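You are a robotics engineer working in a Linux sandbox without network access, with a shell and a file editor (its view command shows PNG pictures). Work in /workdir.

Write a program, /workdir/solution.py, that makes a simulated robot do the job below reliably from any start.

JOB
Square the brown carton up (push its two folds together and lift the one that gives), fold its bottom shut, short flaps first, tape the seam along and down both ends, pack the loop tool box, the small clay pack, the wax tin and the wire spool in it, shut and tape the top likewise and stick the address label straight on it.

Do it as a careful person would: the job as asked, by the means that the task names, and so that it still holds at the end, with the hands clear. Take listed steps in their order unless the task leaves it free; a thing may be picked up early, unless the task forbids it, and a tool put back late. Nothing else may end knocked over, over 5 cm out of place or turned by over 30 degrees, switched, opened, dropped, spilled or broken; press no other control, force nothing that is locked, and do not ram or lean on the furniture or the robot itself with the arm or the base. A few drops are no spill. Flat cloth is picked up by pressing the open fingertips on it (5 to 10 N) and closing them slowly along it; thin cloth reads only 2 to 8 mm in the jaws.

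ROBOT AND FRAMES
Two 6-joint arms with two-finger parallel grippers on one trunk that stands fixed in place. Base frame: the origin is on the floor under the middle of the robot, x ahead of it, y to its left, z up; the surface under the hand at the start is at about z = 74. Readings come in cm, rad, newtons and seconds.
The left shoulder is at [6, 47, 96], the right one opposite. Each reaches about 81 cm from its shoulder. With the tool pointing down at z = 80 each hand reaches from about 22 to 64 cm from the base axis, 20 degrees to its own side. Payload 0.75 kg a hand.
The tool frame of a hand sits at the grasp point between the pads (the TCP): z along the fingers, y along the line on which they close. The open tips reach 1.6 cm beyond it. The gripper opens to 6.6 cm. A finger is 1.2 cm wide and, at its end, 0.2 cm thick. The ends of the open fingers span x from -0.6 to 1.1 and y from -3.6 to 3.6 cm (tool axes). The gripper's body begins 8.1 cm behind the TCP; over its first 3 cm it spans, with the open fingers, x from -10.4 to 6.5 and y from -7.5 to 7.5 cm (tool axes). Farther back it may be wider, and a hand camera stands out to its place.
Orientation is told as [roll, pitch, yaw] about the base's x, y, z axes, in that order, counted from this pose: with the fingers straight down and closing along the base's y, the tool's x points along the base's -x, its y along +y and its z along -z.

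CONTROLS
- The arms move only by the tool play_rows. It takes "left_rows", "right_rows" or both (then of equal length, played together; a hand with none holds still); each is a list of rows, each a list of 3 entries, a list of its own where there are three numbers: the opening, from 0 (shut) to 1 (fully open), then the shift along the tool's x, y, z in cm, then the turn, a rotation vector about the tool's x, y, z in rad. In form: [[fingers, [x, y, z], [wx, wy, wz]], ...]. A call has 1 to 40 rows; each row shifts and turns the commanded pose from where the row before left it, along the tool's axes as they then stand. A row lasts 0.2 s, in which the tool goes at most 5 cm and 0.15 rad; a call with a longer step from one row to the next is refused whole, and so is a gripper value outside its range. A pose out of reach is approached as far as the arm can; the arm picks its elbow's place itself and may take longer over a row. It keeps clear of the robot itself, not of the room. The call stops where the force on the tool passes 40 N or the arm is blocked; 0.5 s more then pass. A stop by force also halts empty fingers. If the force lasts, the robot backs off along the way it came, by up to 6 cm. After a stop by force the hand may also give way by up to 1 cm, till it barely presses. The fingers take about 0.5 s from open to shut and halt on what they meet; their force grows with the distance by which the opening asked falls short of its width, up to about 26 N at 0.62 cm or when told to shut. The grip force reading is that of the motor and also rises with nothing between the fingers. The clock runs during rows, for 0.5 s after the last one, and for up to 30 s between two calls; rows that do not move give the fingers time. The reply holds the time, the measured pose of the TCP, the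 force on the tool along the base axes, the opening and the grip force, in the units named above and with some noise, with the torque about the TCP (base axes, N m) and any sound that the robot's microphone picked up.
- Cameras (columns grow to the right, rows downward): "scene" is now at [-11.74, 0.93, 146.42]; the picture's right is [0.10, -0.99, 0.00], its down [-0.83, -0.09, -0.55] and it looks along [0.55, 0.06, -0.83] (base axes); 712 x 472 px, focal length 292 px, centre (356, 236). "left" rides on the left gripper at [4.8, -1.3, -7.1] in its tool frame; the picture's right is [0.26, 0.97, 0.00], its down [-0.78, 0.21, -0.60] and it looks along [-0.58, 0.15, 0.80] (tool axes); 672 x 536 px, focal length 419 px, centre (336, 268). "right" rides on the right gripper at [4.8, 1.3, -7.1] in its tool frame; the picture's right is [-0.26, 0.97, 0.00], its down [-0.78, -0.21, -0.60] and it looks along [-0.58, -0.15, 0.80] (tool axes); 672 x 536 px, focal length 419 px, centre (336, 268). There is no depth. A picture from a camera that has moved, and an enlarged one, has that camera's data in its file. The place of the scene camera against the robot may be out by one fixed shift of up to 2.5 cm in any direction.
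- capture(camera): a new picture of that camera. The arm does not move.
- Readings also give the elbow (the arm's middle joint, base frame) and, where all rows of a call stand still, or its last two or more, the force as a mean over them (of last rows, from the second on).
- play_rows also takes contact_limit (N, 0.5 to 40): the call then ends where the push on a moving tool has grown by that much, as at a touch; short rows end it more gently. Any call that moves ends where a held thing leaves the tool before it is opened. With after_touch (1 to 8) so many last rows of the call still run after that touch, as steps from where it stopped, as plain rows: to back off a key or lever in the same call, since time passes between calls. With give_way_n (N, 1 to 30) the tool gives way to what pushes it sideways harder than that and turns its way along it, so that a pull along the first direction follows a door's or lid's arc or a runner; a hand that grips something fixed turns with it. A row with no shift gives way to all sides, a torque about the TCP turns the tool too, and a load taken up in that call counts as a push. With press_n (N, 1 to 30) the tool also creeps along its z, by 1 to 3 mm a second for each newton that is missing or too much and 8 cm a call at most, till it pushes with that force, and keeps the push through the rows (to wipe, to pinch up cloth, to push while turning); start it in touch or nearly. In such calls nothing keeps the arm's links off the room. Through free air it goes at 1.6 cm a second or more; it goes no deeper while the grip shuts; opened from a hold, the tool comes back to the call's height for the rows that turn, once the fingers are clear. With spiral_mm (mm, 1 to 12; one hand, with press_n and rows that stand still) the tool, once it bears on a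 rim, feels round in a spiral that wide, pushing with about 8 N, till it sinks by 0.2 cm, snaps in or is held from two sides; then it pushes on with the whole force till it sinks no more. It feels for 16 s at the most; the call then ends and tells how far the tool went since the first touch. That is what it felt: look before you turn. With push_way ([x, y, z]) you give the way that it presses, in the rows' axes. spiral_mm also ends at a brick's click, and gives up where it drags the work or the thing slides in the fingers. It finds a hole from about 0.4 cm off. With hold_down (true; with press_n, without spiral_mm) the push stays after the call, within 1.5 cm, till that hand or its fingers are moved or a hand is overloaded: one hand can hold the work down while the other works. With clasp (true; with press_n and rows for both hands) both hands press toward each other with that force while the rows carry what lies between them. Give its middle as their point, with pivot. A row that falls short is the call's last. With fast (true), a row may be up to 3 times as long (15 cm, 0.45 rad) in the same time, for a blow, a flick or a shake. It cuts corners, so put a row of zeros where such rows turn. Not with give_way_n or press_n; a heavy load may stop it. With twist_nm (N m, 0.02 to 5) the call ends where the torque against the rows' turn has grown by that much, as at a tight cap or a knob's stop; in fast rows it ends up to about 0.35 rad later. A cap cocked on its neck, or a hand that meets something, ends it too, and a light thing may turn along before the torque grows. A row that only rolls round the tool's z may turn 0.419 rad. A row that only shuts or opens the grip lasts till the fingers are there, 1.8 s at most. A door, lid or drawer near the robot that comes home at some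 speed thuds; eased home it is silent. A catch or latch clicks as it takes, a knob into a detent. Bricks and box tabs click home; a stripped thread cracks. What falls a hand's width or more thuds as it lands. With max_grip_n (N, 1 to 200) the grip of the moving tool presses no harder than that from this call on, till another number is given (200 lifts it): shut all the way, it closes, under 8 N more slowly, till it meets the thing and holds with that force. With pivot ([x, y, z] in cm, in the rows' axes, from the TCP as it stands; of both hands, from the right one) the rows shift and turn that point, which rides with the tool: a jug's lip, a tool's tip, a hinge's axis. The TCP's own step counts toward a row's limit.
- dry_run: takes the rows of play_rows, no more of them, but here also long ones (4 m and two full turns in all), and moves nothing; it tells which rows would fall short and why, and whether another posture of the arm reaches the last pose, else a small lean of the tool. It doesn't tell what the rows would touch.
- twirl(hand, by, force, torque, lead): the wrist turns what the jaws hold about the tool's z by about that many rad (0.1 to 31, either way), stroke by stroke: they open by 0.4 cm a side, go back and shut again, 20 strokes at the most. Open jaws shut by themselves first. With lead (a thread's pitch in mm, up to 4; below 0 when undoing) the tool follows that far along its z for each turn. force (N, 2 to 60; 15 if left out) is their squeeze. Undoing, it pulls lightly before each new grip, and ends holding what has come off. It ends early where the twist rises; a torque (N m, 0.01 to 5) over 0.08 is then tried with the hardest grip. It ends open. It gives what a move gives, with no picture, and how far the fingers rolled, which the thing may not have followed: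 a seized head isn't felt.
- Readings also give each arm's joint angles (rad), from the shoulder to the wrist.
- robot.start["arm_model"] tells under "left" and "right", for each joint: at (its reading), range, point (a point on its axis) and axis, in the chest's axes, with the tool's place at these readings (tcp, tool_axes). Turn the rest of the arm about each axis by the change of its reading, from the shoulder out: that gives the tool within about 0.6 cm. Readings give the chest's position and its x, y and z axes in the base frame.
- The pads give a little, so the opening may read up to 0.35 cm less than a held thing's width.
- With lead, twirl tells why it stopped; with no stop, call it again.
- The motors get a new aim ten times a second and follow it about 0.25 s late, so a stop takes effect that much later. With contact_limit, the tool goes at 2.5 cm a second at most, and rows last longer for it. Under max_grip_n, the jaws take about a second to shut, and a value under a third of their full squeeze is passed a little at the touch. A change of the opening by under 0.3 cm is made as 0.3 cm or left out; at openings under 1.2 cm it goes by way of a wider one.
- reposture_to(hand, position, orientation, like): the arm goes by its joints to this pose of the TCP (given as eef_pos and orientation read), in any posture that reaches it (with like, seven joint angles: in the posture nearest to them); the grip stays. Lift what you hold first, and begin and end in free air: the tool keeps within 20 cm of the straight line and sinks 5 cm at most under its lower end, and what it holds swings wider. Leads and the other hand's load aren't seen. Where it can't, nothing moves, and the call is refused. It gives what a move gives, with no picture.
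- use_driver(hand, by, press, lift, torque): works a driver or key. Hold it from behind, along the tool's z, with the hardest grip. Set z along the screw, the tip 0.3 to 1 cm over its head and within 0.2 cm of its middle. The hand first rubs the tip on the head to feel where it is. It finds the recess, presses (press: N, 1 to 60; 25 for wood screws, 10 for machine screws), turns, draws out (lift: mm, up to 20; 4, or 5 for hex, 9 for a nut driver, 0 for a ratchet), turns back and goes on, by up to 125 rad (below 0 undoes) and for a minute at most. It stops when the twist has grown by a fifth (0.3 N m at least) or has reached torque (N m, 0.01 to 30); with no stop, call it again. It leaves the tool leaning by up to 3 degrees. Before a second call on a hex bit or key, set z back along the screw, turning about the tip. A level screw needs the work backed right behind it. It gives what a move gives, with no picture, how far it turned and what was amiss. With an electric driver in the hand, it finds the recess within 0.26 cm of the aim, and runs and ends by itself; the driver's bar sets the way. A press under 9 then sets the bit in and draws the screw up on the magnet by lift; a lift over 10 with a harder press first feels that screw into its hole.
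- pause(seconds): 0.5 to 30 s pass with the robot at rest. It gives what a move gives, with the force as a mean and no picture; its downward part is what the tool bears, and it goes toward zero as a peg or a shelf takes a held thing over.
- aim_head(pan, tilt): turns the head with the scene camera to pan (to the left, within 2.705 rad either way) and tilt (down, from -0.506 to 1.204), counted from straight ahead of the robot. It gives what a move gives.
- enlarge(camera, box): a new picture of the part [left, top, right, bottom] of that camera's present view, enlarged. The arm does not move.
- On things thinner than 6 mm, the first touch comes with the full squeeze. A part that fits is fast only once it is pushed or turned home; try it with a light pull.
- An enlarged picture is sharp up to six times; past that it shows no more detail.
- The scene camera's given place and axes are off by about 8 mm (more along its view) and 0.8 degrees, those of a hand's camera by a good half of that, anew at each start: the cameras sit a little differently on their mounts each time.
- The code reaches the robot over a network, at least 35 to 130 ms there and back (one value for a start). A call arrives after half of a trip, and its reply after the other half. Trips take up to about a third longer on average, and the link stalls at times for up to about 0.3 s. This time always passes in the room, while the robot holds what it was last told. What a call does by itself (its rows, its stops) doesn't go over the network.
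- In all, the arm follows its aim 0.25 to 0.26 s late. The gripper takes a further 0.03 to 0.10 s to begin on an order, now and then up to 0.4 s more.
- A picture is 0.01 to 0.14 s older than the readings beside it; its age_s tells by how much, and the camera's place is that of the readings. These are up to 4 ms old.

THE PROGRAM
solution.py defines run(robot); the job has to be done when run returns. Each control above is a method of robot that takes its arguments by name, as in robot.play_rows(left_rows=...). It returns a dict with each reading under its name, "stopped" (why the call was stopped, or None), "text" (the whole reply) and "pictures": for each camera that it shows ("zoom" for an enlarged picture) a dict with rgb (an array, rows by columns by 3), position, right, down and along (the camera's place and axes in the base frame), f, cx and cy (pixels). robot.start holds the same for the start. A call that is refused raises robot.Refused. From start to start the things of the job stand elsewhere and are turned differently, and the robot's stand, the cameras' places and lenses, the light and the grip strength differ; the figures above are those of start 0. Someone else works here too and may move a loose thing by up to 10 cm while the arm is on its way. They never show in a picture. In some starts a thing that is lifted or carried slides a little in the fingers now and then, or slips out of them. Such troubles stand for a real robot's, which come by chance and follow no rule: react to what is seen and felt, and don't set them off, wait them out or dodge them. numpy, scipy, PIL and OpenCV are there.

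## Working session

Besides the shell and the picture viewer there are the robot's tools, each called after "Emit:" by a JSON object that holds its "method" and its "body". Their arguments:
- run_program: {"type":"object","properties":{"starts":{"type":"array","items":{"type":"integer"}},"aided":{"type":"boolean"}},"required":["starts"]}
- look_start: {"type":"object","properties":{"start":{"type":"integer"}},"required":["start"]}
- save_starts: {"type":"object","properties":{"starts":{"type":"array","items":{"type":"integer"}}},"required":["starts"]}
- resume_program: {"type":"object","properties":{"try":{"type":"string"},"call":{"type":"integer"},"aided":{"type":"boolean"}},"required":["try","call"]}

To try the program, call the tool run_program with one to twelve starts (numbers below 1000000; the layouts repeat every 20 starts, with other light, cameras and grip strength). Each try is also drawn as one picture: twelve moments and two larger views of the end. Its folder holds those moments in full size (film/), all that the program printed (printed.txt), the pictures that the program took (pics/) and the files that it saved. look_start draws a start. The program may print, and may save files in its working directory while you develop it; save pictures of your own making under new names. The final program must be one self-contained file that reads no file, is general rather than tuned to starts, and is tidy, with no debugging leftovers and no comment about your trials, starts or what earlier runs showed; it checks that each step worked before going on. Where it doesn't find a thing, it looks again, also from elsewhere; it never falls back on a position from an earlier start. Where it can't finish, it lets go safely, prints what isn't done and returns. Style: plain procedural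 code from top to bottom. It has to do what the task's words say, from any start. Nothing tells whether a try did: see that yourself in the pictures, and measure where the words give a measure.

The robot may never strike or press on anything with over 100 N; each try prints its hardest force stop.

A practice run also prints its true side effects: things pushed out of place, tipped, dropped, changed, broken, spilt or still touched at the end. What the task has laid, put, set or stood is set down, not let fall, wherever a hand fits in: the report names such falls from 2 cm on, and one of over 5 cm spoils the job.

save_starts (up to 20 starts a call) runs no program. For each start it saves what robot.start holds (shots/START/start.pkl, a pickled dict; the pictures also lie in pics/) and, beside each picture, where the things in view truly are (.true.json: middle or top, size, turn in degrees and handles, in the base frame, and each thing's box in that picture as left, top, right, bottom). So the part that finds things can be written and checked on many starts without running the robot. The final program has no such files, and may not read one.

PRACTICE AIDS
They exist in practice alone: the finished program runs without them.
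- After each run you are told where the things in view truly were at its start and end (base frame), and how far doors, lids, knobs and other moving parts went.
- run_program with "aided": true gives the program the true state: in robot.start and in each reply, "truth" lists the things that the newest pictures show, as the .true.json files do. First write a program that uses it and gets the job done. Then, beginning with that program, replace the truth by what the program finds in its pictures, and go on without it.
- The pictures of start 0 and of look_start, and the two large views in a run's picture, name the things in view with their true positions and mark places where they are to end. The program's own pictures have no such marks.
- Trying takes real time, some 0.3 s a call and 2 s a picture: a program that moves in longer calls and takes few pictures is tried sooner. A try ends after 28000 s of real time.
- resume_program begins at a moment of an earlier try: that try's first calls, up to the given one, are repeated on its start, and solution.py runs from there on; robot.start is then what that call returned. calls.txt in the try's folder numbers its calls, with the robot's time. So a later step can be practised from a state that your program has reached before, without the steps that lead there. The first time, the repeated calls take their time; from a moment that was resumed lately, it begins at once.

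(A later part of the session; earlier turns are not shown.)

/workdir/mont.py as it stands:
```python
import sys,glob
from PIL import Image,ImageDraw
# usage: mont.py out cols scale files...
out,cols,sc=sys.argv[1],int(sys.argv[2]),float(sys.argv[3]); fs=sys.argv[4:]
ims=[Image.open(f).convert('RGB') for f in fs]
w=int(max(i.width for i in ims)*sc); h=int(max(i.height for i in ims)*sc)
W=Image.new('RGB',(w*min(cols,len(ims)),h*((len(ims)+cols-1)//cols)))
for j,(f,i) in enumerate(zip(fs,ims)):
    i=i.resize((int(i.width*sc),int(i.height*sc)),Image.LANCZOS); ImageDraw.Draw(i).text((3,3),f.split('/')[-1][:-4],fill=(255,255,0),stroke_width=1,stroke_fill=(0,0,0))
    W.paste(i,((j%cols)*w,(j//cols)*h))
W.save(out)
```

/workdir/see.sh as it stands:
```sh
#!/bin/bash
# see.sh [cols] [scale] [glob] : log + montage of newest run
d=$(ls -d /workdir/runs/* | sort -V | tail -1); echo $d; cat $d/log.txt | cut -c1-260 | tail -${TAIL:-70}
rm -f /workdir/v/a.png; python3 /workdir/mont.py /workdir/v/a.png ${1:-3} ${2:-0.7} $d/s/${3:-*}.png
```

```bash
cd /workdir; TAIL=90 ./see.sh 4 0.5 | sed 's/  */ /g' | cut -c1-140
```

```text
/workdir/runs/092_start6
top [ 33.89 -11.26 83.8 ] 11.0
pinned l tip [29.9 -8. 85.1] e [-0.2 -0.1 -0.1] er [ 0. 0. -0.] F [ 2. -4. -3.] w 0.02 q [ 1. 0.7 1.9 -0.5 -0.7 1.9]
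pinned r tip [ 31.9 -16.2 84.4] e [ 0.2 -0. 0.1] er [ 0. -1. -0.] F [ 2. 2. 10.] w 0.0 q [0.6 0.2 2.1 0.9 0.7 1.3]
[array([ 0.6, -2.7, 1. ]), -170.0, 9, [83.9, 85.7]]
out l tip [28.7 -1.3 89.6] e [-0.1 0. -0.4] er [ 0. -0. -0.] F [ 2. -4. -3.] w 1.31 q [ 1. 0.4 2.1 -0.7 -0.5 2.1]
[array([ 0.7, -2.7, 0.2]), -170.0, 2, [83.9, 84.2]]
held l tip [36.2 -2.2 84.1] e [ 0.1 0.2 -0.3] er [ 0. -0. -0.] F [-0. -3. 12.] w 0.0 q [ 0.9 0.6 1.8 -1.3 -0.4 2.5]
[array([ 0.7, -2.7, 0.2]), -170.0, 2, [83.9, 84.1]]
0 r tip [ 31.2 -13.6 84.4] e [ 0. -0. 0.1] er [-0. -0. -1.] F [-2. -2. 6.] w 0.0 q [0.7 0.3 2.1 0.9 0.7 1.3]
[array([ 0.7, -2.7, 0.2]), -170.0, 0, [83.9, 84.0]]
4 r tip [ 30.7 -10.6 84.5] e [0.1 0. 0.2] er [ 0. -0. -0.] F [ 0. -2. 12.] w 0.0 q [0.7 0.3 2. 0.9 0.7 1.4]
[array([ 0.7, -2.7, 0.2]), -170.0, 0, [83.9, 84.0]]
8 r tip [30. -7. 84.8] e [0.1 0.2 0.5] er [ 0. -1. 0.] F [1. 1. 3.] w 0.0 q [0.8 0.3 2. 0.9 0.6 1.5]
[array([ 0.7, -2.7, 0.2]), -170.0, 0, [83.9, 84.0]]
12 r tip [ 31.6 -16.6 84.4] e [-0.2 0.4 0.1] er [-0. -0. 0.] F [1. 7. 3.] w 0.0 q [0.6 0.2 2.2 0.9 0.7 1.3]
[array([ 0.7, -2.7, 0.2]), -170.0, 0, [83.9, 84.0]]
16 r tip [30. -7. 84.6] e [0.1 0.2 0.3] er [ 0. -1. -0.] F [ 1. -0. 3.] w 4.59 q [0.8 0.3 2. 0.9 0.6 1.5]
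[array([ 0.7, -2.7, 0.2]), -170.0, 0, [83.9, 84.0]]
20 r tip [ 31.6 -16.8 84.3] e [-0.3 0.2 0. ] er [-0. 0. -0.] F [ 4. 4. -0.] w 4.59 q [0.6 0.2 2.2 0.9 0.7 1.3]
[array([ 0.7, -2.7, 0.2]), -170.0, 0, [83.9, 84.0]]
24 r tip [ 31.7 -17. 84.4] e [-0.1 0. 0.1] er [ 0. -0. 0.] F [ 1. 1. -4.] w 4.59 q [0.6 0.2 2.2 0.9 0.7 1.2]
[array([ 0.7, -2.7, 0.2]), -170.0, 0, [83.9, 84.0]]
 [709] TEXT ['left hand out of reach, approached as far as the arm can: row 7 (row 7: joint 6 at its end (1 is at the shoulder); short by 1.
end l tip [ 24.8 55.1 107.8] e [-0. 0. 0.2] er [ 0. -0. 0.] F [ 1. 0. -2.] w 0.0 q [-0.4 -0.5 1.9 -0. 1.7 -0.4]
end r tip [ 24.8 -55.1 108.5] e [ 0.1 -0.1 0. ] er [ 1. -1. -0.] F [ 0. -1. -3.] w 4.59 q [-0.4 -0.5 1.9 0. 1.7 -0.4]
[array([ 0.7, -2.7, 0.2]), -170.0, 0, [83.9, 84.0]]
== done label2 call 713 t 1172.8
```

View /workdir/v/a.png

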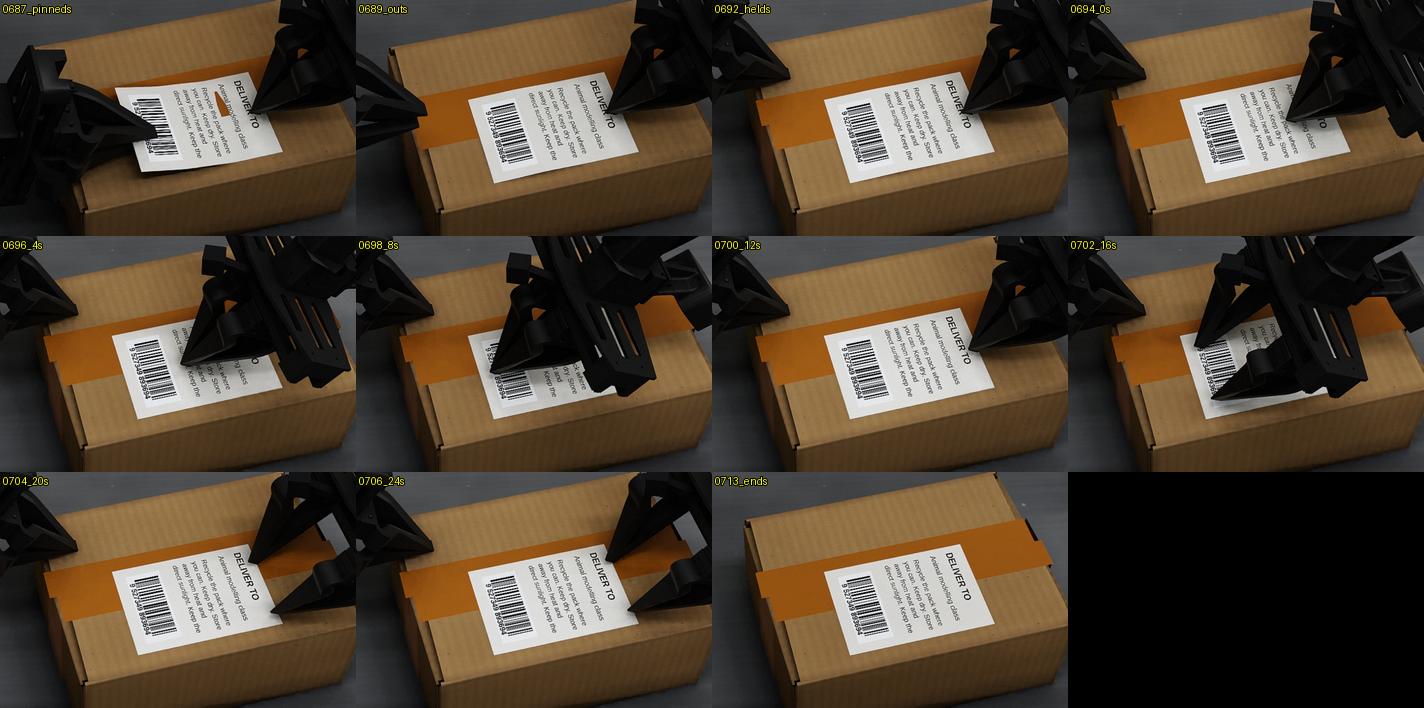

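```bash
cd /workdir && ls && wc -l dev/*.py solution.py && cat dev/motion.py
```

```text
dev
mont.py
pics
resume.txt
runs
see.sh
shots
solution.py
start0
v
     9 dev/base0.py
    57 dev/dbg.py
   102 dev/exp_close.py
    49 dev/exp_gun1.py
    33 dev/exp_sq1.py
    56 dev/exp_stand.py
    87 dev/exp_tape.py
    68 dev/exp_tape1.py
    51 dev/exp_tape2.py
    63 dev/fitflat.py
    43 dev/fitjoint.py
    22 dev/fitk.py
   417 dev/job.py
    41 dev/kin.py
    34 dev/layouts.py
    34 dev/lib0.py
   327 dev/motion.py
   161 dev/motion_old.py
    20 dev/t1.py
    28 dev/t2.py
    16 dev/t3.py
    21 dev/tools.py
   226 dev/vision.py
   133 solution.py
  2098 total
import re

import cv2
import numpy as np
from scipy.ndimage import map_coordinates
from scipy.optimize import least_squares
from scipy.spatial.transform import Rotation as Rot

HANDS = ('left', 'right')
TABLE = 74.0
UP = np.array([0.0, 0.0, 1.0])
DOWN = np.diag([-1.0, 1.0, -1.0])
SHOULDER = {'left': np.array([6.0, 47.0, 96.0]), 'right': np.array([6.0, -47.0, 96.0])}
SIGN = {'left': -1, 'right': 1}
Q_LOW = np.array([-3.054, -1.815, 0.035, -3.054, -1.8326, -3.054])
Q_HIGH = np.array([3.054, 1.2217, 3.1067, 3.054, 2.199, 3.054])
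HAND_LENGTH = 19.97
TIP = np.array([0.25, 0.0, 1.56])
STIFFNESS = np.array([140.0, 290.0, 450.0, 65.0, 180.0, 20.0])
SAG = np.radians([0.0, 0.19, 0.075, 0.55, 0.25, 0.0])
FRICTION = np.radians([0.17, 0.35, 0.25, 0.26, 0.22, 0.18])
LOAD_FRICTION = np.radians([0.0, 0.085, 0.06, 0.0, 0.0, 0.0])
S = {}


class Failure(Exception):
    pass


# ---------------------------------------------------------------- geometry

def vec(*v):
    return np.array(v, float)


def unit(v):
    return np.asarray(v, float) / np.linalg.norm(v)


def turn(v):
    return Rot.from_rotvec(np.asarray(v, float)).as_matrix()


def rotvec(R):
    return Rot.from_matrix(R).as_rotvec()


def cos_sin(degrees):
    return np.cos(np.radians(degrees)), np.sin(np.radians(degrees))


def rx(degrees):
    c, s = cos_sin(degrees)
    return np.array([[1, 0, 0], [0, c, -s], [0, s, c]])


def ry(degrees):
    c, s = cos_sin(degrees)
    return np.array([[c, 0, s], [0, 1, 0], [-s, 0, c]])


def rz(degrees):
    c, s = cos_sin(degrees)
    return np.array([[c, -s, 0], [s, c, 0], [0, 0, 1]])


def axes(z, x=None, y=None):
    """The rotation with the given z axis whose x (or y) axis is nearest to the given one."""
    z = unit(z)
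    if x is None:
        x = np.cross(y, z)
    x = unit(np.asarray(x, float) - z * np.dot(x, z))
    return np.stack([x, np.cross(z, x), z], 1)


# ---------------------------------------------------------------- the arms

def links(hand, q):
    """Joint axes, elbow, wrist and the tool's axes."""
    s, d = SIGN[hand], np.degrees(q)
    upper = rz(s * d[0]) @ ry(d[1])
    fore = upper @ ry(d[2])
    rolled = fore @ rz(s * d[3])
    R = rolled @ ry(d[4]) @ rz(s * d[5])
    elbow = SHOULDER[hand] + upper @ vec(6, 0, 30)
    hinges = np.array([s * UP, upper[:, 1], upper[:, 1], s * fore[:, 2], rolled[:, 1], s * R[:, 2]])
    return hinges, elbow, elbow + 30 * fore[:, 2], R


def fk(hand, q):
    _, _, wrist, R = links(hand, q)
    return wrist + HAND_LENGTH * R[:, 2], R


def ik(hand, p, R, flip=1):
    """Joint angles for a pose, with the wrist bent to the side given by flip."""
    s = SIGN[hand]
    w = np.asarray(p) - HAND_LENGTH * R[:, 2] - SHOULDER[hand]
    upper, kink = np.hypot(6, 30), np.arctan2(6, 30)
    c = np.clip((w @ w - upper ** 2 - 900) / (60 * upper), -1, 1)
    bend = np.arccos(c)
    q0 = np.arctan2(w[1], w[0])
    q1 = np.arctan2(np.hypot(w[0], w[1]), w[2]) - np.arctan2(30 * np.sin(bend), upper + 30 * c) - kink
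    M = (rz(np.degrees(q0)) @ ry(np.degrees(q1 + bend + kink))).T @ R
    return vec(s * q0, q1, bend + kink, s * np.arctan2(flip * M[1, 2], flip * M[0, 2]),
               flip * np.arccos(np.clip(M[2, 2], -1, 1)), s * np.arctan2(flip * M[2, 1], -flip * M[2, 0]))


def slack(q):
    """How far a posture is from the joints' ends, the stretched arm and the straight wrist."""
    return min((q - Q_LOW).min(), (Q_HIGH - q).min(), q[2] - 0.45, abs(q[4]) - 0.15, 2.0 - q[4])


def ease(hand, path, flip=1):
    """The least slack along a path; below zero also where the wrist would have to spin round."""
    q = np.array([ik(hand, *point[:2], flip) for point in path])
    return min(min(slack(a) for a in q), 1 - np.abs(np.diff(q, axis=0)).max(initial=0))


def leverage(hand, q, point):
    """Rows: the torque in N m at each joint for 1 N at the point."""
    hinges, elbow, wrist, _ = links(hand, q)
    roots = np.array([SHOULDER[hand], SHOULDER[hand], elbow, elbow, wrist, wrist])
    return np.cross(hinges, point - roots) / 100


def weight(hand, q):
    """The torque of the arm's own weight at each joint."""
    _, elbow, wrist, R = links(hand, q)
    parts = ((2, 7.8, 0.35 * SHOULDER[hand] + 0.65 * elbow), (3, 2.9, 0.6 * elbow + 0.4 * wrist),
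             (4, 3.9, 0.2 * elbow + 0.8 * wrist), (6, 7.8, wrist + R @ vec(-1, 0, 9)))
    return -sum(load * leverage(hand, q, centre)[:, 2] * (np.arange(6) < last) for last, load, centre in parts)


def note(reply):
    S['read'].update({key: value for key, value in reply.items() if key != 'pictures'})
    return reply


def read_pose(hand):
    r = S['read']
    return np.array(r[hand + '_eef_pos']), Rot.from_euler('xyz', r[hand + '_orientation']).as_matrix() @ DOWN


def read_joints(hand):
    return np.delete(S['read'][hand + '_joint angles'], 2)


def joints(hand):
    return read_joints(hand) + S[hand]['offset']


def pose(hand):
    return fk(hand, joints(hand))


def tip(hand):
    p, R = pose(hand)
    return p + R @ TIP


def width(hand):
    return S['read'][hand + '_width']


def force(hand):
    return np.array(S['read'][hand + '_contact_force'])


def begin(robot):
    S.clear()
    S['read'] = {}
    note(robot.start)
    for hand in HANDS:
        S[hand] = dict(offset=np.zeros(6), mount=np.zeros(6), grip=1.0, load=None, contact=TIP, carrying=False,
                       sent=read_pose(hand))
        rest(hand)


def rest(hand):
    """Takes the place where the arm stands for its aim."""
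    arm = S[hand]
    arm.update(aim=pose(hand), q=joints(hand), way=np.zeros(6), trim=np.zeros(6), push=np.zeros(3), strain=np.zeros(6),
               goal=(*arm['sent'], arm['grip']))


def command(hand, q):
    """The pose to ask for so that the soft, rubbing joints come to rest at q, bearing their load and pushing as wanted."""
    arm = S[hand]
    p, R = fk(hand, q)
    strain = leverage(hand, q, p + R @ arm['contact']) @ arm['push'] / STIFFNESS
    if arm['load'] is not None:
        strain += arm['load'][0] * leverage(hand, q, p + R @ arm['load'][1])[:, 2] / STIFFNESS
    arm.update(way=np.clip(arm['way'] + (q - arm['q'] + strain - arm['strain']) / 0.004, -1, 1), q=q, strain=strain)
    torque = weight(hand, q)
    lead = arm['way'] * (FRICTION + LOAD_FRICTION * np.abs(torque)) - SAG * torque + strain + arm['trim']
    return fk(hand, q - arm['offset'] + lead)


def rebend(robot, hand, p, R, flip):
    """Goes to a pose high in free air, with the wrist bent to the given side."""
    arm, q = S[hand], ik(hand, p, R, flip) - S[hand]['offset']
    arm['sent'] = fk(hand, q)
    note(robot.reposture_to(hand=hand, position=arm['sent'][0].tolist(), like=np.insert(q, 2, 0).tolist(),
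                            orientation=Rot.from_matrix(arm['sent'][1] @ DOWN.T).as_euler('xyz').tolist()))
    rest(hand)


def swing(robot, hand, p, R):
    """Goes to a pose by the joints, through free air, never below the straight line."""
    arm = S[hand]
    start, goal = arm['q'], ik(hand, p, R, np.sign(arm['q'][4]))
    low, path = arm['aim'][0][2], []
    for t in np.linspace(0, 1, 2 + int(np.abs((goal - start) * vec(2, 2, 1.5, 1, 1, 1)).max() / 0.12))[1:]:
        place, facing = fk(hand, start + (goal - start) * t)
        place[2] = max(place[2], low + (p[2] - low) * t)
        path.append((place, facing))
    arm['trim'] = np.zeros(6)
    return play(robot, {hand: path})


def line(a, b, step=2.0, angle=0.1, count=None):
    w = rotvec(a[1].T @ b[1])
    if count is None:
        count = int(max(1, np.ceil(np.linalg.norm(b[0] - a[0]) / step), np.ceil(np.linalg.norm(w) / angle)))
    return [(a[0] + (b[0] - a[0]) * t, a[1] @ turn(w * t)) for t in np.arange(1, count + 1) / count]


def play(robot, paths, **options):
    """Leads the hands along lists of poses, in step with each other; a pose may carry an opening and a push.

    Gives None, or why the motion was cut short."""
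    hands, goals = tuple(paths) if options else HANDS, []
    for k in range(max(len(path) for path in paths.values())):
        for hand, path in paths.items():
            arm, point = S[hand], path[min(k, len(path) - 1)]
            arm.update(zip(('aim', 'grip', 'push'), (point[:2], *point[2:])))
            arm['goal'] = (*command(hand, ik(hand, *arm['aim'], np.sign(arm['q'][4]))), float(np.clip(arm['grip'], 0, 1)))
        goals.append({hand: S[hand]['goal'] for hand in hands})
    while goals:
        trail, done = {hand: [S[hand]['sent']] for hand in hands}, []
        for k, goal in enumerate(goals):
            pieces = max(len(line(trail[hand][-1], goal[hand], 4.8, 0.145)) for hand in hands)
            done += [k] * (pieces - 1) + [k + 1]
            for hand in hands:
                trail[hand] += [(p, R, goal[hand][2]) for p, R in line(trail[hand][-1], goal[hand], count=pieces)]
        rows = {hand + '_rows': [[b[2], (a[1].T @ (b[0] - a[0])).tolist(), rotvec(a[1].T @ b[1]).tolist()]
                                 for a, b in zip(poses, poses[1:41])] for hand, poses in trail.items()}
        reply = note(robot.play_rows(**rows, **options))
        why, last = reply['stopped'], min(40, len(done))
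        if not why and 'out of reach' in reply['text']:
            for hand in paths:
                anchor(robot, hand)
            return 'out of reach'
        for hand in hands:
            S[hand]['sent'] = sent_after_stop(hand, trail[hand], why) if why else trail[hand][last][:2]
        if why and 'left the tool' in why and not any(S[hand]['carrying'] for hand in paths):
            row = re.search(r'row (\d+)', why)
            goals = goals[min(done[min(int(row[1]), last) - 1 if row else last - 1], len(goals) - 1):]
        elif why:
            for hand in paths:
                rest(hand)
            return why
        else:
            goals = goals[done[last - 1]:]
    return None


def anchor(robot, hand):
    """Makes the commanded pose known again by sending the arm to where it stands."""
    r, S[hand]['sent'] = S['read'], read_pose(hand)
    try:
        note(robot.reposture_to(hand=hand, position=list(r[hand + '_eef_pos']), orientation=list(r[hand + '_orientation']),
                                like=list(r[hand + '_joint angles'])))
    except robot.Refused:
        pass
    rest(hand)


def sent_after_stop(hand, poses, why):
    row = re.search(r'row (\d+)', why)
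    if not row or "row's line" not in why:
        return read_pose(hand)
    a, b = poses[int(row[1]) - 1:int(row[1]) + 1]
    d = b[0] - a[0]
    t = (read_pose(hand)[0] - a[0]) @ d / max(d @ d, 1e-9)
    return a[0] + t * d, a[1] @ turn(rotvec(a[1].T @ b[1]) * np.clip(t, 0, 1))


def move(robot, hand, p=None, R=None, step=2.0, angle=0.1, **options):
    a = S[hand]['aim']
    b = (a[0] if p is None else np.array(p, float), a[1] if R is None else R)
    return play(robot, {hand: line(a, b, step, angle)}, **options)


def shift(robot, hand, d, **options):
    return move(robot, hand, S[hand]['aim'][0] + np.asarray(d, float), **options)


def grip(robot, hand, opening, rows=2, **options):
    S[hand]['grip'] = opening
    return play(robot, {hand: [S[hand]['aim']] * rows}, **options)


def pushing(hand, push, rows=6):
    """The path on which a hand stays where it is and its push changes to the given force."""
    arm = S[hand]
    return [(*arm['aim'], arm['grip'], f) for f in np.linspace(arm['push'], push, rows + 1)[1:]]


def press(robot, hand, push, rows=6):
    return play(robot, {hand: pushing(hand, push, rows)})


def settle(robot, *hands, within=0.15, times=3):
    """Trims the commands till the hands stand at their aims."""
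    for _ in range(times):
        off = [h for h in hands if within < np.linalg.norm(pose(h)[0] - S[h]['aim'][0]) < 4]
        if not off:
            break
        for hand in off:
            arm = S[hand]
            error = arm['q'] - joints(hand)
            worth = np.abs(error) > 0.0015
            arm['way'] = np.where(worth, np.sign(error), arm['way'])
            arm['trim'] = arm['trim'] + error * worth
        play(robot, {hand: [S[hand]['aim']] * 2 for hand in off})
```

```bash
cd /workdir && cat dev/vision.py && cat dev/dbg.py && cat see.sh
```

```text
from motion import *

LENGTH, WIDTH, WALL, SHORT_WALL, FLAP, BOARD = 22.0, 15.0, 9.6, 8.8, 7.62, 0.35
LENS = {'left': vec(4.8, -1.3, -7.1), 'right': vec(4.8, 1.3, -7.1)}
FACING = {'left': axes([-0.58, 0.15, 0.8], x=[0.26, 0.97, 0]), 'right': axes([-0.58, -0.15, 0.8], x=[-0.26, 0.97, 0])}
PARK = {'left': vec(25, 55, 110), 'right': vec(25, -55, 110)}


# ---------------------------------------------------------------- pictures

def camera_pose(camera, shot, offset=None, mount=None):
    """Where a camera truly was for a picture, given the errors of the joints and of its mount."""
    place, R = shot['position'], axes(shot['along'], x=shot['right'])
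    mount = S[camera]['mount'] if mount is None else mount
    if camera == 'scene':
        return place + mount[:3], turn(mount[3:]) @ R
    offset = S[camera]['offset'] if offset is None else offset
    (p0, R0), (p1, R1) = shot['tool'], fk(camera, shot['joints'] + offset)
    return p1 + R1 @ (R0.T @ (place - p0) + mount[:3]), R1 @ turn(mount[3:]) @ R0.T @ R


def take(robot, camera, box=None):
    if box is None:
        shot = dict(note(robot.capture(camera=camera))['pictures'][camera])
    else:
        shot = dict(note(robot.enlarge(camera=camera, box=box))['pictures']['zoom'])
    if camera in HANDS:
        shot.update(tool=read_pose(camera), joints=read_joints(camera))
    shot['pose'] = camera_pose(camera, shot)
    return shot


def project(shot, points, at=None):
    place, R = shot['pose'] if at is None else at
    d = (np.asarray(points, float) - place) @ R
    return shot['f'] * d[..., :2] / d[..., 2:] + vec(shot['cx'], shot['cy'])


def close_up(robot, centre, radius):
    """An enlarged picture of the scene camera round a point."""
    whole = S['overview']
    u, v = project(whole, centre)
    r = radius * whole['f'] / ((centre - whole['pose'][0]) @ whole['pose'][1][:, 2])
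    rows, columns = whole['rgb'].shape[:2]
    box = np.clip([u - 1.5 * r, v - r, u + 1.5 * r, v + r], 0, [columns, rows, columns, rows])
    return take(robot, 'scene', [int(b) for b in box])


def plan_view(shot, z, centre, radius, scale):
    """The picture as if all lay at height z and was seen from above; rows run along x, columns along y."""
    steps = np.arange(-radius, radius, 1 / scale)
    x, y = np.meshgrid(centre[0] + steps, centre[1] + steps, indexing='ij')
    uv = project(shot, np.stack([x, y, np.full_like(x, z)], -1)).astype(np.float32) - 0.5
    return cv2.remap(shot['rgb'], uv[..., 0], uv[..., 1], cv2.INTER_LINEAR).astype(np.float32), x, y


def brownness(rgb):
    """High on card, near zero on the grey table and the black robot."""
    return (rgb[..., 0] - rgb[..., 2]) / (rgb.sum(-1) + 40)


def find_edges(shot, channel, points, along, inward, reach, at=None, least=0.06):
    """Seeks the step in a channel across each point of a model's edges: image points, normals, found."""
    uv = project(shot, points, at)
    tangent = project(shot, points + 0.1 * along, at) - uv
    normal = tangent[:, ::-1] * vec(-1, 1) / np.linalg.norm(tangent, axis=1, keepdims=True)
    normal *= -np.sign(((project(shot, points + 0.1 * inward, at) - uv) * normal).sum(1, keepdims=True))
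    steps = np.arange(-reach - 2, reach + 2.01, 0.25)
    probes = uv[:, None] + steps[None, :, None] * normal[:, None] - 0.5
    values = map_coordinates(channel, [probes[..., 1], probes[..., 0]], order=1, cval=np.nan)
    steps = steps[4:-4]
    fall = np.nan_to_num(values[:, :-8] - values[:, 8:]) * (1 - 0.3 * np.abs(steps) / reach)
    peak = fall.max(1, keepdims=True)
    near = np.clip(fall.argmax(1)[:, None] + np.arange(-4, 5), 0, len(steps) - 1)
    share = np.maximum(np.take_along_axis(fall, near, 1) - 0.5 * peak, 0) + 1e-9
    return uv + normal * ((steps[near] * share).sum(1) / share.sum(1))[:, None], normal, peak[:, 0] > least


def edge_points(edges, spacing=1.2):
    """Points, directions and inward directions along edges given as (from, to, inward)."""
    rows = []
    for a, b, inward in np.array(edges, float):
        count = max(2, int(np.linalg.norm(b - a) / spacing))
        rows += [(a + (b - a) * t, unit(b - a), inward) for t in np.arange(1, count + 1) / (count + 1)]
    return np.array(rows).transpose(1, 0, 2)


# ---------------------------------------------------------------- the flat carton and the calibration

def flat_model(place):
    """The edges of the flaps that lie on top of the flat carton at (x, y, yaw) of its middle."""
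    edges, half, slot = [], (LENGTH + WIDTH) / 2, 0.27
    for s in (1, -1):
        for a, b, root, za, zb in ((WIDTH - half + slot, half - slot, WALL / 2, 1.22, 1.22),
                                   (slot - half, WIDTH - half - slot, SHORT_WALL / 2, 0.71, 1.21)):
            near, far = s * root, s * (root + FLAP)
            edges += [((a, near, za), (a, far, za), (1, 0, 0)), ((b, near, zb), (b, far, zb), (-1, 0, 0)),
                      ((a, far, za), (b, far, zb), (0, -s, 0))]
    points, along, inward = edge_points(edges) @ rz(place[2]).T
    return points + vec(place[0], place[1], TABLE), along, inward


def spot_flat(shot, guess=(42, -15, -90), radius=45, turns=90):
    """The rough (x, y, yaw) of the flat carton in a picture, or None."""
    view, x, y = plan_view(shot, TABLE + 1, guess, radius, 2)
    seen = view.sum(-1) > 60
    if seen.sum() < 3000:
        return None
    brown = cv2.GaussianBlur(brownness(view), (0, 0), 1)
    score = (seen * np.clip((brown - np.percentile(brown[seen], 15) - 0.08) / 0.03, -1, 1)).astype(np.float32)
    u, v = np.meshgrid(*[np.arange(-26, 26.1, 0.5)] * 2, indexing='ij')
    best = (0, None)
    for yaw in guess[2] + np.arange(-turns, turns, 2):
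        c, s = cos_sin(yaw)
        out = np.maximum(np.abs(c * u + s * v) - (LENGTH + WIDTH) / 2, np.abs(c * v - s * u) - WALL / 2 - FLAP)
        shape = ((out < 0) * 1.0 - (out >= 0) * (out < 3)).astype(np.float32)
        match = cv2.filter2D(score, -1, shape, borderType=cv2.BORDER_CONSTANT)
        k = np.unravel_index(match.argmax(), match.shape)
        if match[k] > best[0]:
            best = (match[k], vec(x[k], y[k], yaw))
    return best[1] if best[0] > 2000 else None


def redness(shot):
    return (shot['rgb'][..., 0].astype(np.float32) - shot['rgb'][..., 2]) / 300


def flat_sighting(shot, rough):
    """Matches the flat carton's edges in a picture from a camera whose place is only roughly known."""
    rough = spot_flat(shot, rough, 32, 14)
    if rough is None:
        return None
    model, (place, R), x = flat_model(rough), shot['pose'], np.zeros(6)
    for reach in (16, 10, 6, 4, 3, 3):
        uv, normal, found = find_edges(shot, redness(shot), *model, reach, (place + x[:3], turn(x[3:] / 30) @ R))

        def misfit(x):
            return ((project(shot, model[0], (place + x[:3], turn(x[3:] / 30) @ R)) - uv) * normal).sum(1)
        x = least_squares(lambda x: np.r_[misfit(x)[found], x * (1 if reach > 8 else 0.1)], x, loss='cauchy', f_scale=max(0.3, reach / 8)).x
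    found &= np.abs(misfit(x)) < 1
    return (uv, normal, found) if found.sum() > 60 else None


def viewpoints(hand, centre, count):
    """Reachable poses from which a hand's camera sees a point, with the wrist in many postures."""
    dice, pool = np.random.default_rng(0), []
    for _ in range(1500):
        sight = unit([dice.uniform(-0.6, 0.8), dice.uniform(-0.3, 1.2) * SIGN[hand], -1])
        R = axes(sight, x=[0.3, 1, 0.1]) @ rz(dice.uniform(0, 360)) @ rx(-9) @ FACING[hand].T
        p = centre - sight * dice.uniform(32, 42) - R @ LENS[hand]
        q = ik(hand, p, R)
        if p[2] > TABLE + 20 and 22 < p[0] < 52 and slack(q) > 0.15 and q[4] < 1.7 and abs(q[3]) < 1.6 and abs(q[5]) < 2.5:
            pool.append((q, p, R))
    chosen = pool[:1]
    while len(chosen) < count:
        chosen.append(max(pool, key=lambda a: min(np.linalg.norm((a[0] - b[0]) * vec(2, 2, 1, 1, 2, 1)) for b in chosen)))
    return [(p, R) for _, p, R in sorted(chosen, key=lambda a: a[0][5])]


def gather_views(robot, rough):
    centre = vec(rough[0], rough[1], TABLE + 1)
    views = [('scene', close_up(robot, centre, 21))]
    for hand in HANDS:
        for p, R in viewpoints(hand, centre, 9):
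            try:
                swing(robot, hand, p, R)
            except robot.Refused:
                continue
            note(robot.pause(seconds=0.5))
            views.append((hand, take(robot, hand)))
        swing(robot, hand, PARK[hand], DOWN)
    return views


def fit_errors(views, rough):
    """The errors of the joints and cameras, and the flat carton's place, that best explain the views."""
    def unpack(y):
        errors = {'scene': dict(mount=np.r_[1.5 * y[24:27], np.radians(0.6) * y[27:30]])}
        for hand, z in zip(HANDS, (y[:12], y[12:24])):
            errors[hand] = dict(offset=np.radians([0.7, 0.4, 0.4, 3, 3, 3]) * z[:6],
                                mount=np.r_[FACING[hand] @ (vec(0.3, 0.3, 0.8) * z[6:9]), np.radians(0.3) * z[9:]])
        return errors, rough + vec(3, 3, 5) * y[30:]

    def distances(y):
        errors, place = unpack(y)
        points = flat_model(place)[0]
        return [((project(shot, points, camera_pose(camera, shot, **errors[camera])) - seen[0]) * seen[1]).sum(1)[seen[2]]
                if seen else np.zeros(0) for (camera, shot), seen in zip(views, sightings)]

    def misfit(y, scale):
        d = np.concatenate(distances(y))
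        return np.r_[y, np.sign(d) * scale * np.sqrt(np.log1p((d / scale) ** 2)) / 5]

    sightings, y = [flat_sighting(shot, rough) for _, shot in views], np.zeros(33)
    for scale in (40, 8, 3):
        y = least_squares(misfit, y, args=(scale,), ftol=1e-4).x
    for reach in (8, 4):
        errors, place = unpack(y)
        sightings = [find_edges(shot, redness(shot), *flat_model(place), reach, camera_pose(camera, shot, **errors[camera]))
                     for camera, shot in views]
        y = least_squares(misfit, y, args=(reach / 3,), ftol=1e-4).x
    matched = [camera for (camera, _), d in zip(views, distances(y)) if (np.abs(d) < 2.5).sum() > 50]
    S['fit'] = [np.median(np.abs(d)).round(1) if len(d) else None for d in distances(y)]
    return (*unpack(y), 'scene' in matched and min(matched.count(hand) for hand in HANDS) >= 5)


def calibrate(robot):
    """Finds the errors of both arms and all three cameras from views of the flat carton; gives its place."""
    S['scene'] = dict(mount=np.zeros(6))
    for hand in HANDS:
        swing(robot, hand, PARK[hand], DOWN)
    note(robot.aim_head(pan=-0.05, tilt=0.85))
    for _ in range(3):
        S['overview'] = take(robot, 'scene')
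        rough = spot_flat(S['overview'])
        if rough is None:
            continue
        errors, place, good = fit_errors(gather_views(robot, rough), rough)
        if good:
            for camera in errors:
                S[camera].update(errors[camera])
            S['overview']['pose'] = camera_pose('scene', S['overview'])
            for hand in HANDS:
                swing(robot, hand, PARK[hand], DOWN)
            return place
    raise Failure('the flat carton was not found')
import pickle,json,os,sys,traceback
import numpy as np
from vision import *
np.set_printoptions(precision=2,suppress=True,linewidth=200)
class Counter:
    def __init__(s,robot,n=0): s._r=robot; s.n=n; s.start=robot.start; s.Refused=robot.Refused
    def __getattr__(s,name):
        f=getattr(s._r,name)
        def g(**k):
            s.n+=1
            r=f(**k)
            if 'truth' in r: T.clear(); T.update({t['name']:t for t in r['truth']}); TT.update(T)
            if r.get('stopped'): log(f'  [{s.n}] STOP',r['stopped'][:150])
            extra=[l for l in r['text'].split('\n') if l and not l.startswith(('left_','right_','time_s','chest','head pan','right joints','left joints','stopped','stops so','taken')) and 'times; it has' not in l and 'the force is the mean' not in l]
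            if extra and name!='dry_run': log(f'  [{s.n}] TEXT',extra)
            return r
        return g
T={}; TT={}; REC=[]
_log=[None]
def log(*a):
    if _log[0] is None: _log[0]=open('log.txt','w')
    print(*a,file=_log[0],flush=True)
def st(tag,*hands):
    for h in hands or HANDS:
        REC.append((tag,h,S[h]['sent'],read_joints(h),force(h),np.array(S['read'][h+'_wrist_torque']),S[h]['way'].copy())); pickle.dump(REC,open('rec.pkl','wb'))
        p,R=pose(h); a=S[h]['aim']
        log(tag,h[0],'tip',tip(h).round(1),'e',(p-a[0]).round(1),'er',np.degrees(rotvec(R@a[1].T)).round(0),'F',force(h).round(0),'w',width(h),'q',joints(h).round(1))
def snap(robot,tag,P=None,h=25,cam='scene'):
    p=close_up(robot,np.array(P,float),h) if cam=='scene' and P is not None else take(robot,cam)
    keep(p,f'{robot.n:04d}_{tag}')
    return p
def keep(p,name):
    os.makedirs('s',exist_ok=True)
    cv2.imwrite(f's/{name}.png',p['rgb'][:,:,::-1]); pickle.dump(({k:v for k,v in p.items() if k!='rgb'},dict(T)),open(f's/{name}.pkl','wb'))
def fetch(f):
    p,t=pickle.load(open(f[:-4]+'.pkl','rb')); p['rgb']=cv2.imread(f)[:,:,::-1].copy(); p['T']=t; return p
def angles(tag):
    d={''.join(w[0] for w in n[13:].replace(' flap','').split()):t['now'] for n,t in T.items() if 'now' in t and 'carton' in n}
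    c=T.get('brown carton')
    log(tag,' '.join(f'{k}={d[k]:.0f}' for k in sorted(d,key=lambda k:k[::-1])), (c['centre'],c['yaw']) if c else '')
def drive(robot,stages):
    resumed=robot.start.get('time_s',1)!=0
    if resumed:
        src,name=open('/workdir/resume.txt').read().split()[:2]
        n,state,t,tt=pickle.load(open(f'/workdir/runs/{src}/ck_{name}.pkl','rb'))
        robot=Counter(robot,n); S.clear(); S.update(state); [(S[h].setdefault('carrying',False),S[h].setdefault('contact',TIP),S[h].setdefault('strain',np.zeros(6)),S[h].setdefault('push',np.zeros(3)),S[h].setdefault('goal',(*S[h]['sent'],S[h]['grip']))) for h in HANDS]; T.update(t); TT.update(tt)
        names=[s.__name__ for s in stages]
        stages=stages[names.index(name)+1:]
    else:
        robot=Counter(robot); begin(robot); T.update({t['name']:t for t in robot.start.get('truth',[])}); TT.update(T)
    try:
        for s in stages:
            s(robot)
            pickle.dump((robot.n,S,T,TT),open(f'ck_{s.__name__}.pkl','wb'))
            log('== done',s.__name__,'call',robot.n,'t',S['read']['time_s'])
    except Exception:
        log(traceback.format_exc()); print('EXC',traceback.format_exc()[-300:])
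#!/bin/bash
# see.sh [cols] [scale] [glob] : log + montage of newest run
d=$(ls -d /workdir/runs/* | sort -V | tail -1); echo $d; cat $d/log.txt | cut -c1-260 | tail -${TAIL:-70}
rm -f /workdir/v/a.png; python3 /workdir/mont.py /workdir/v/a.png ${1:-3} ${2:-0.7} $d/s/${3:-*}.png
```

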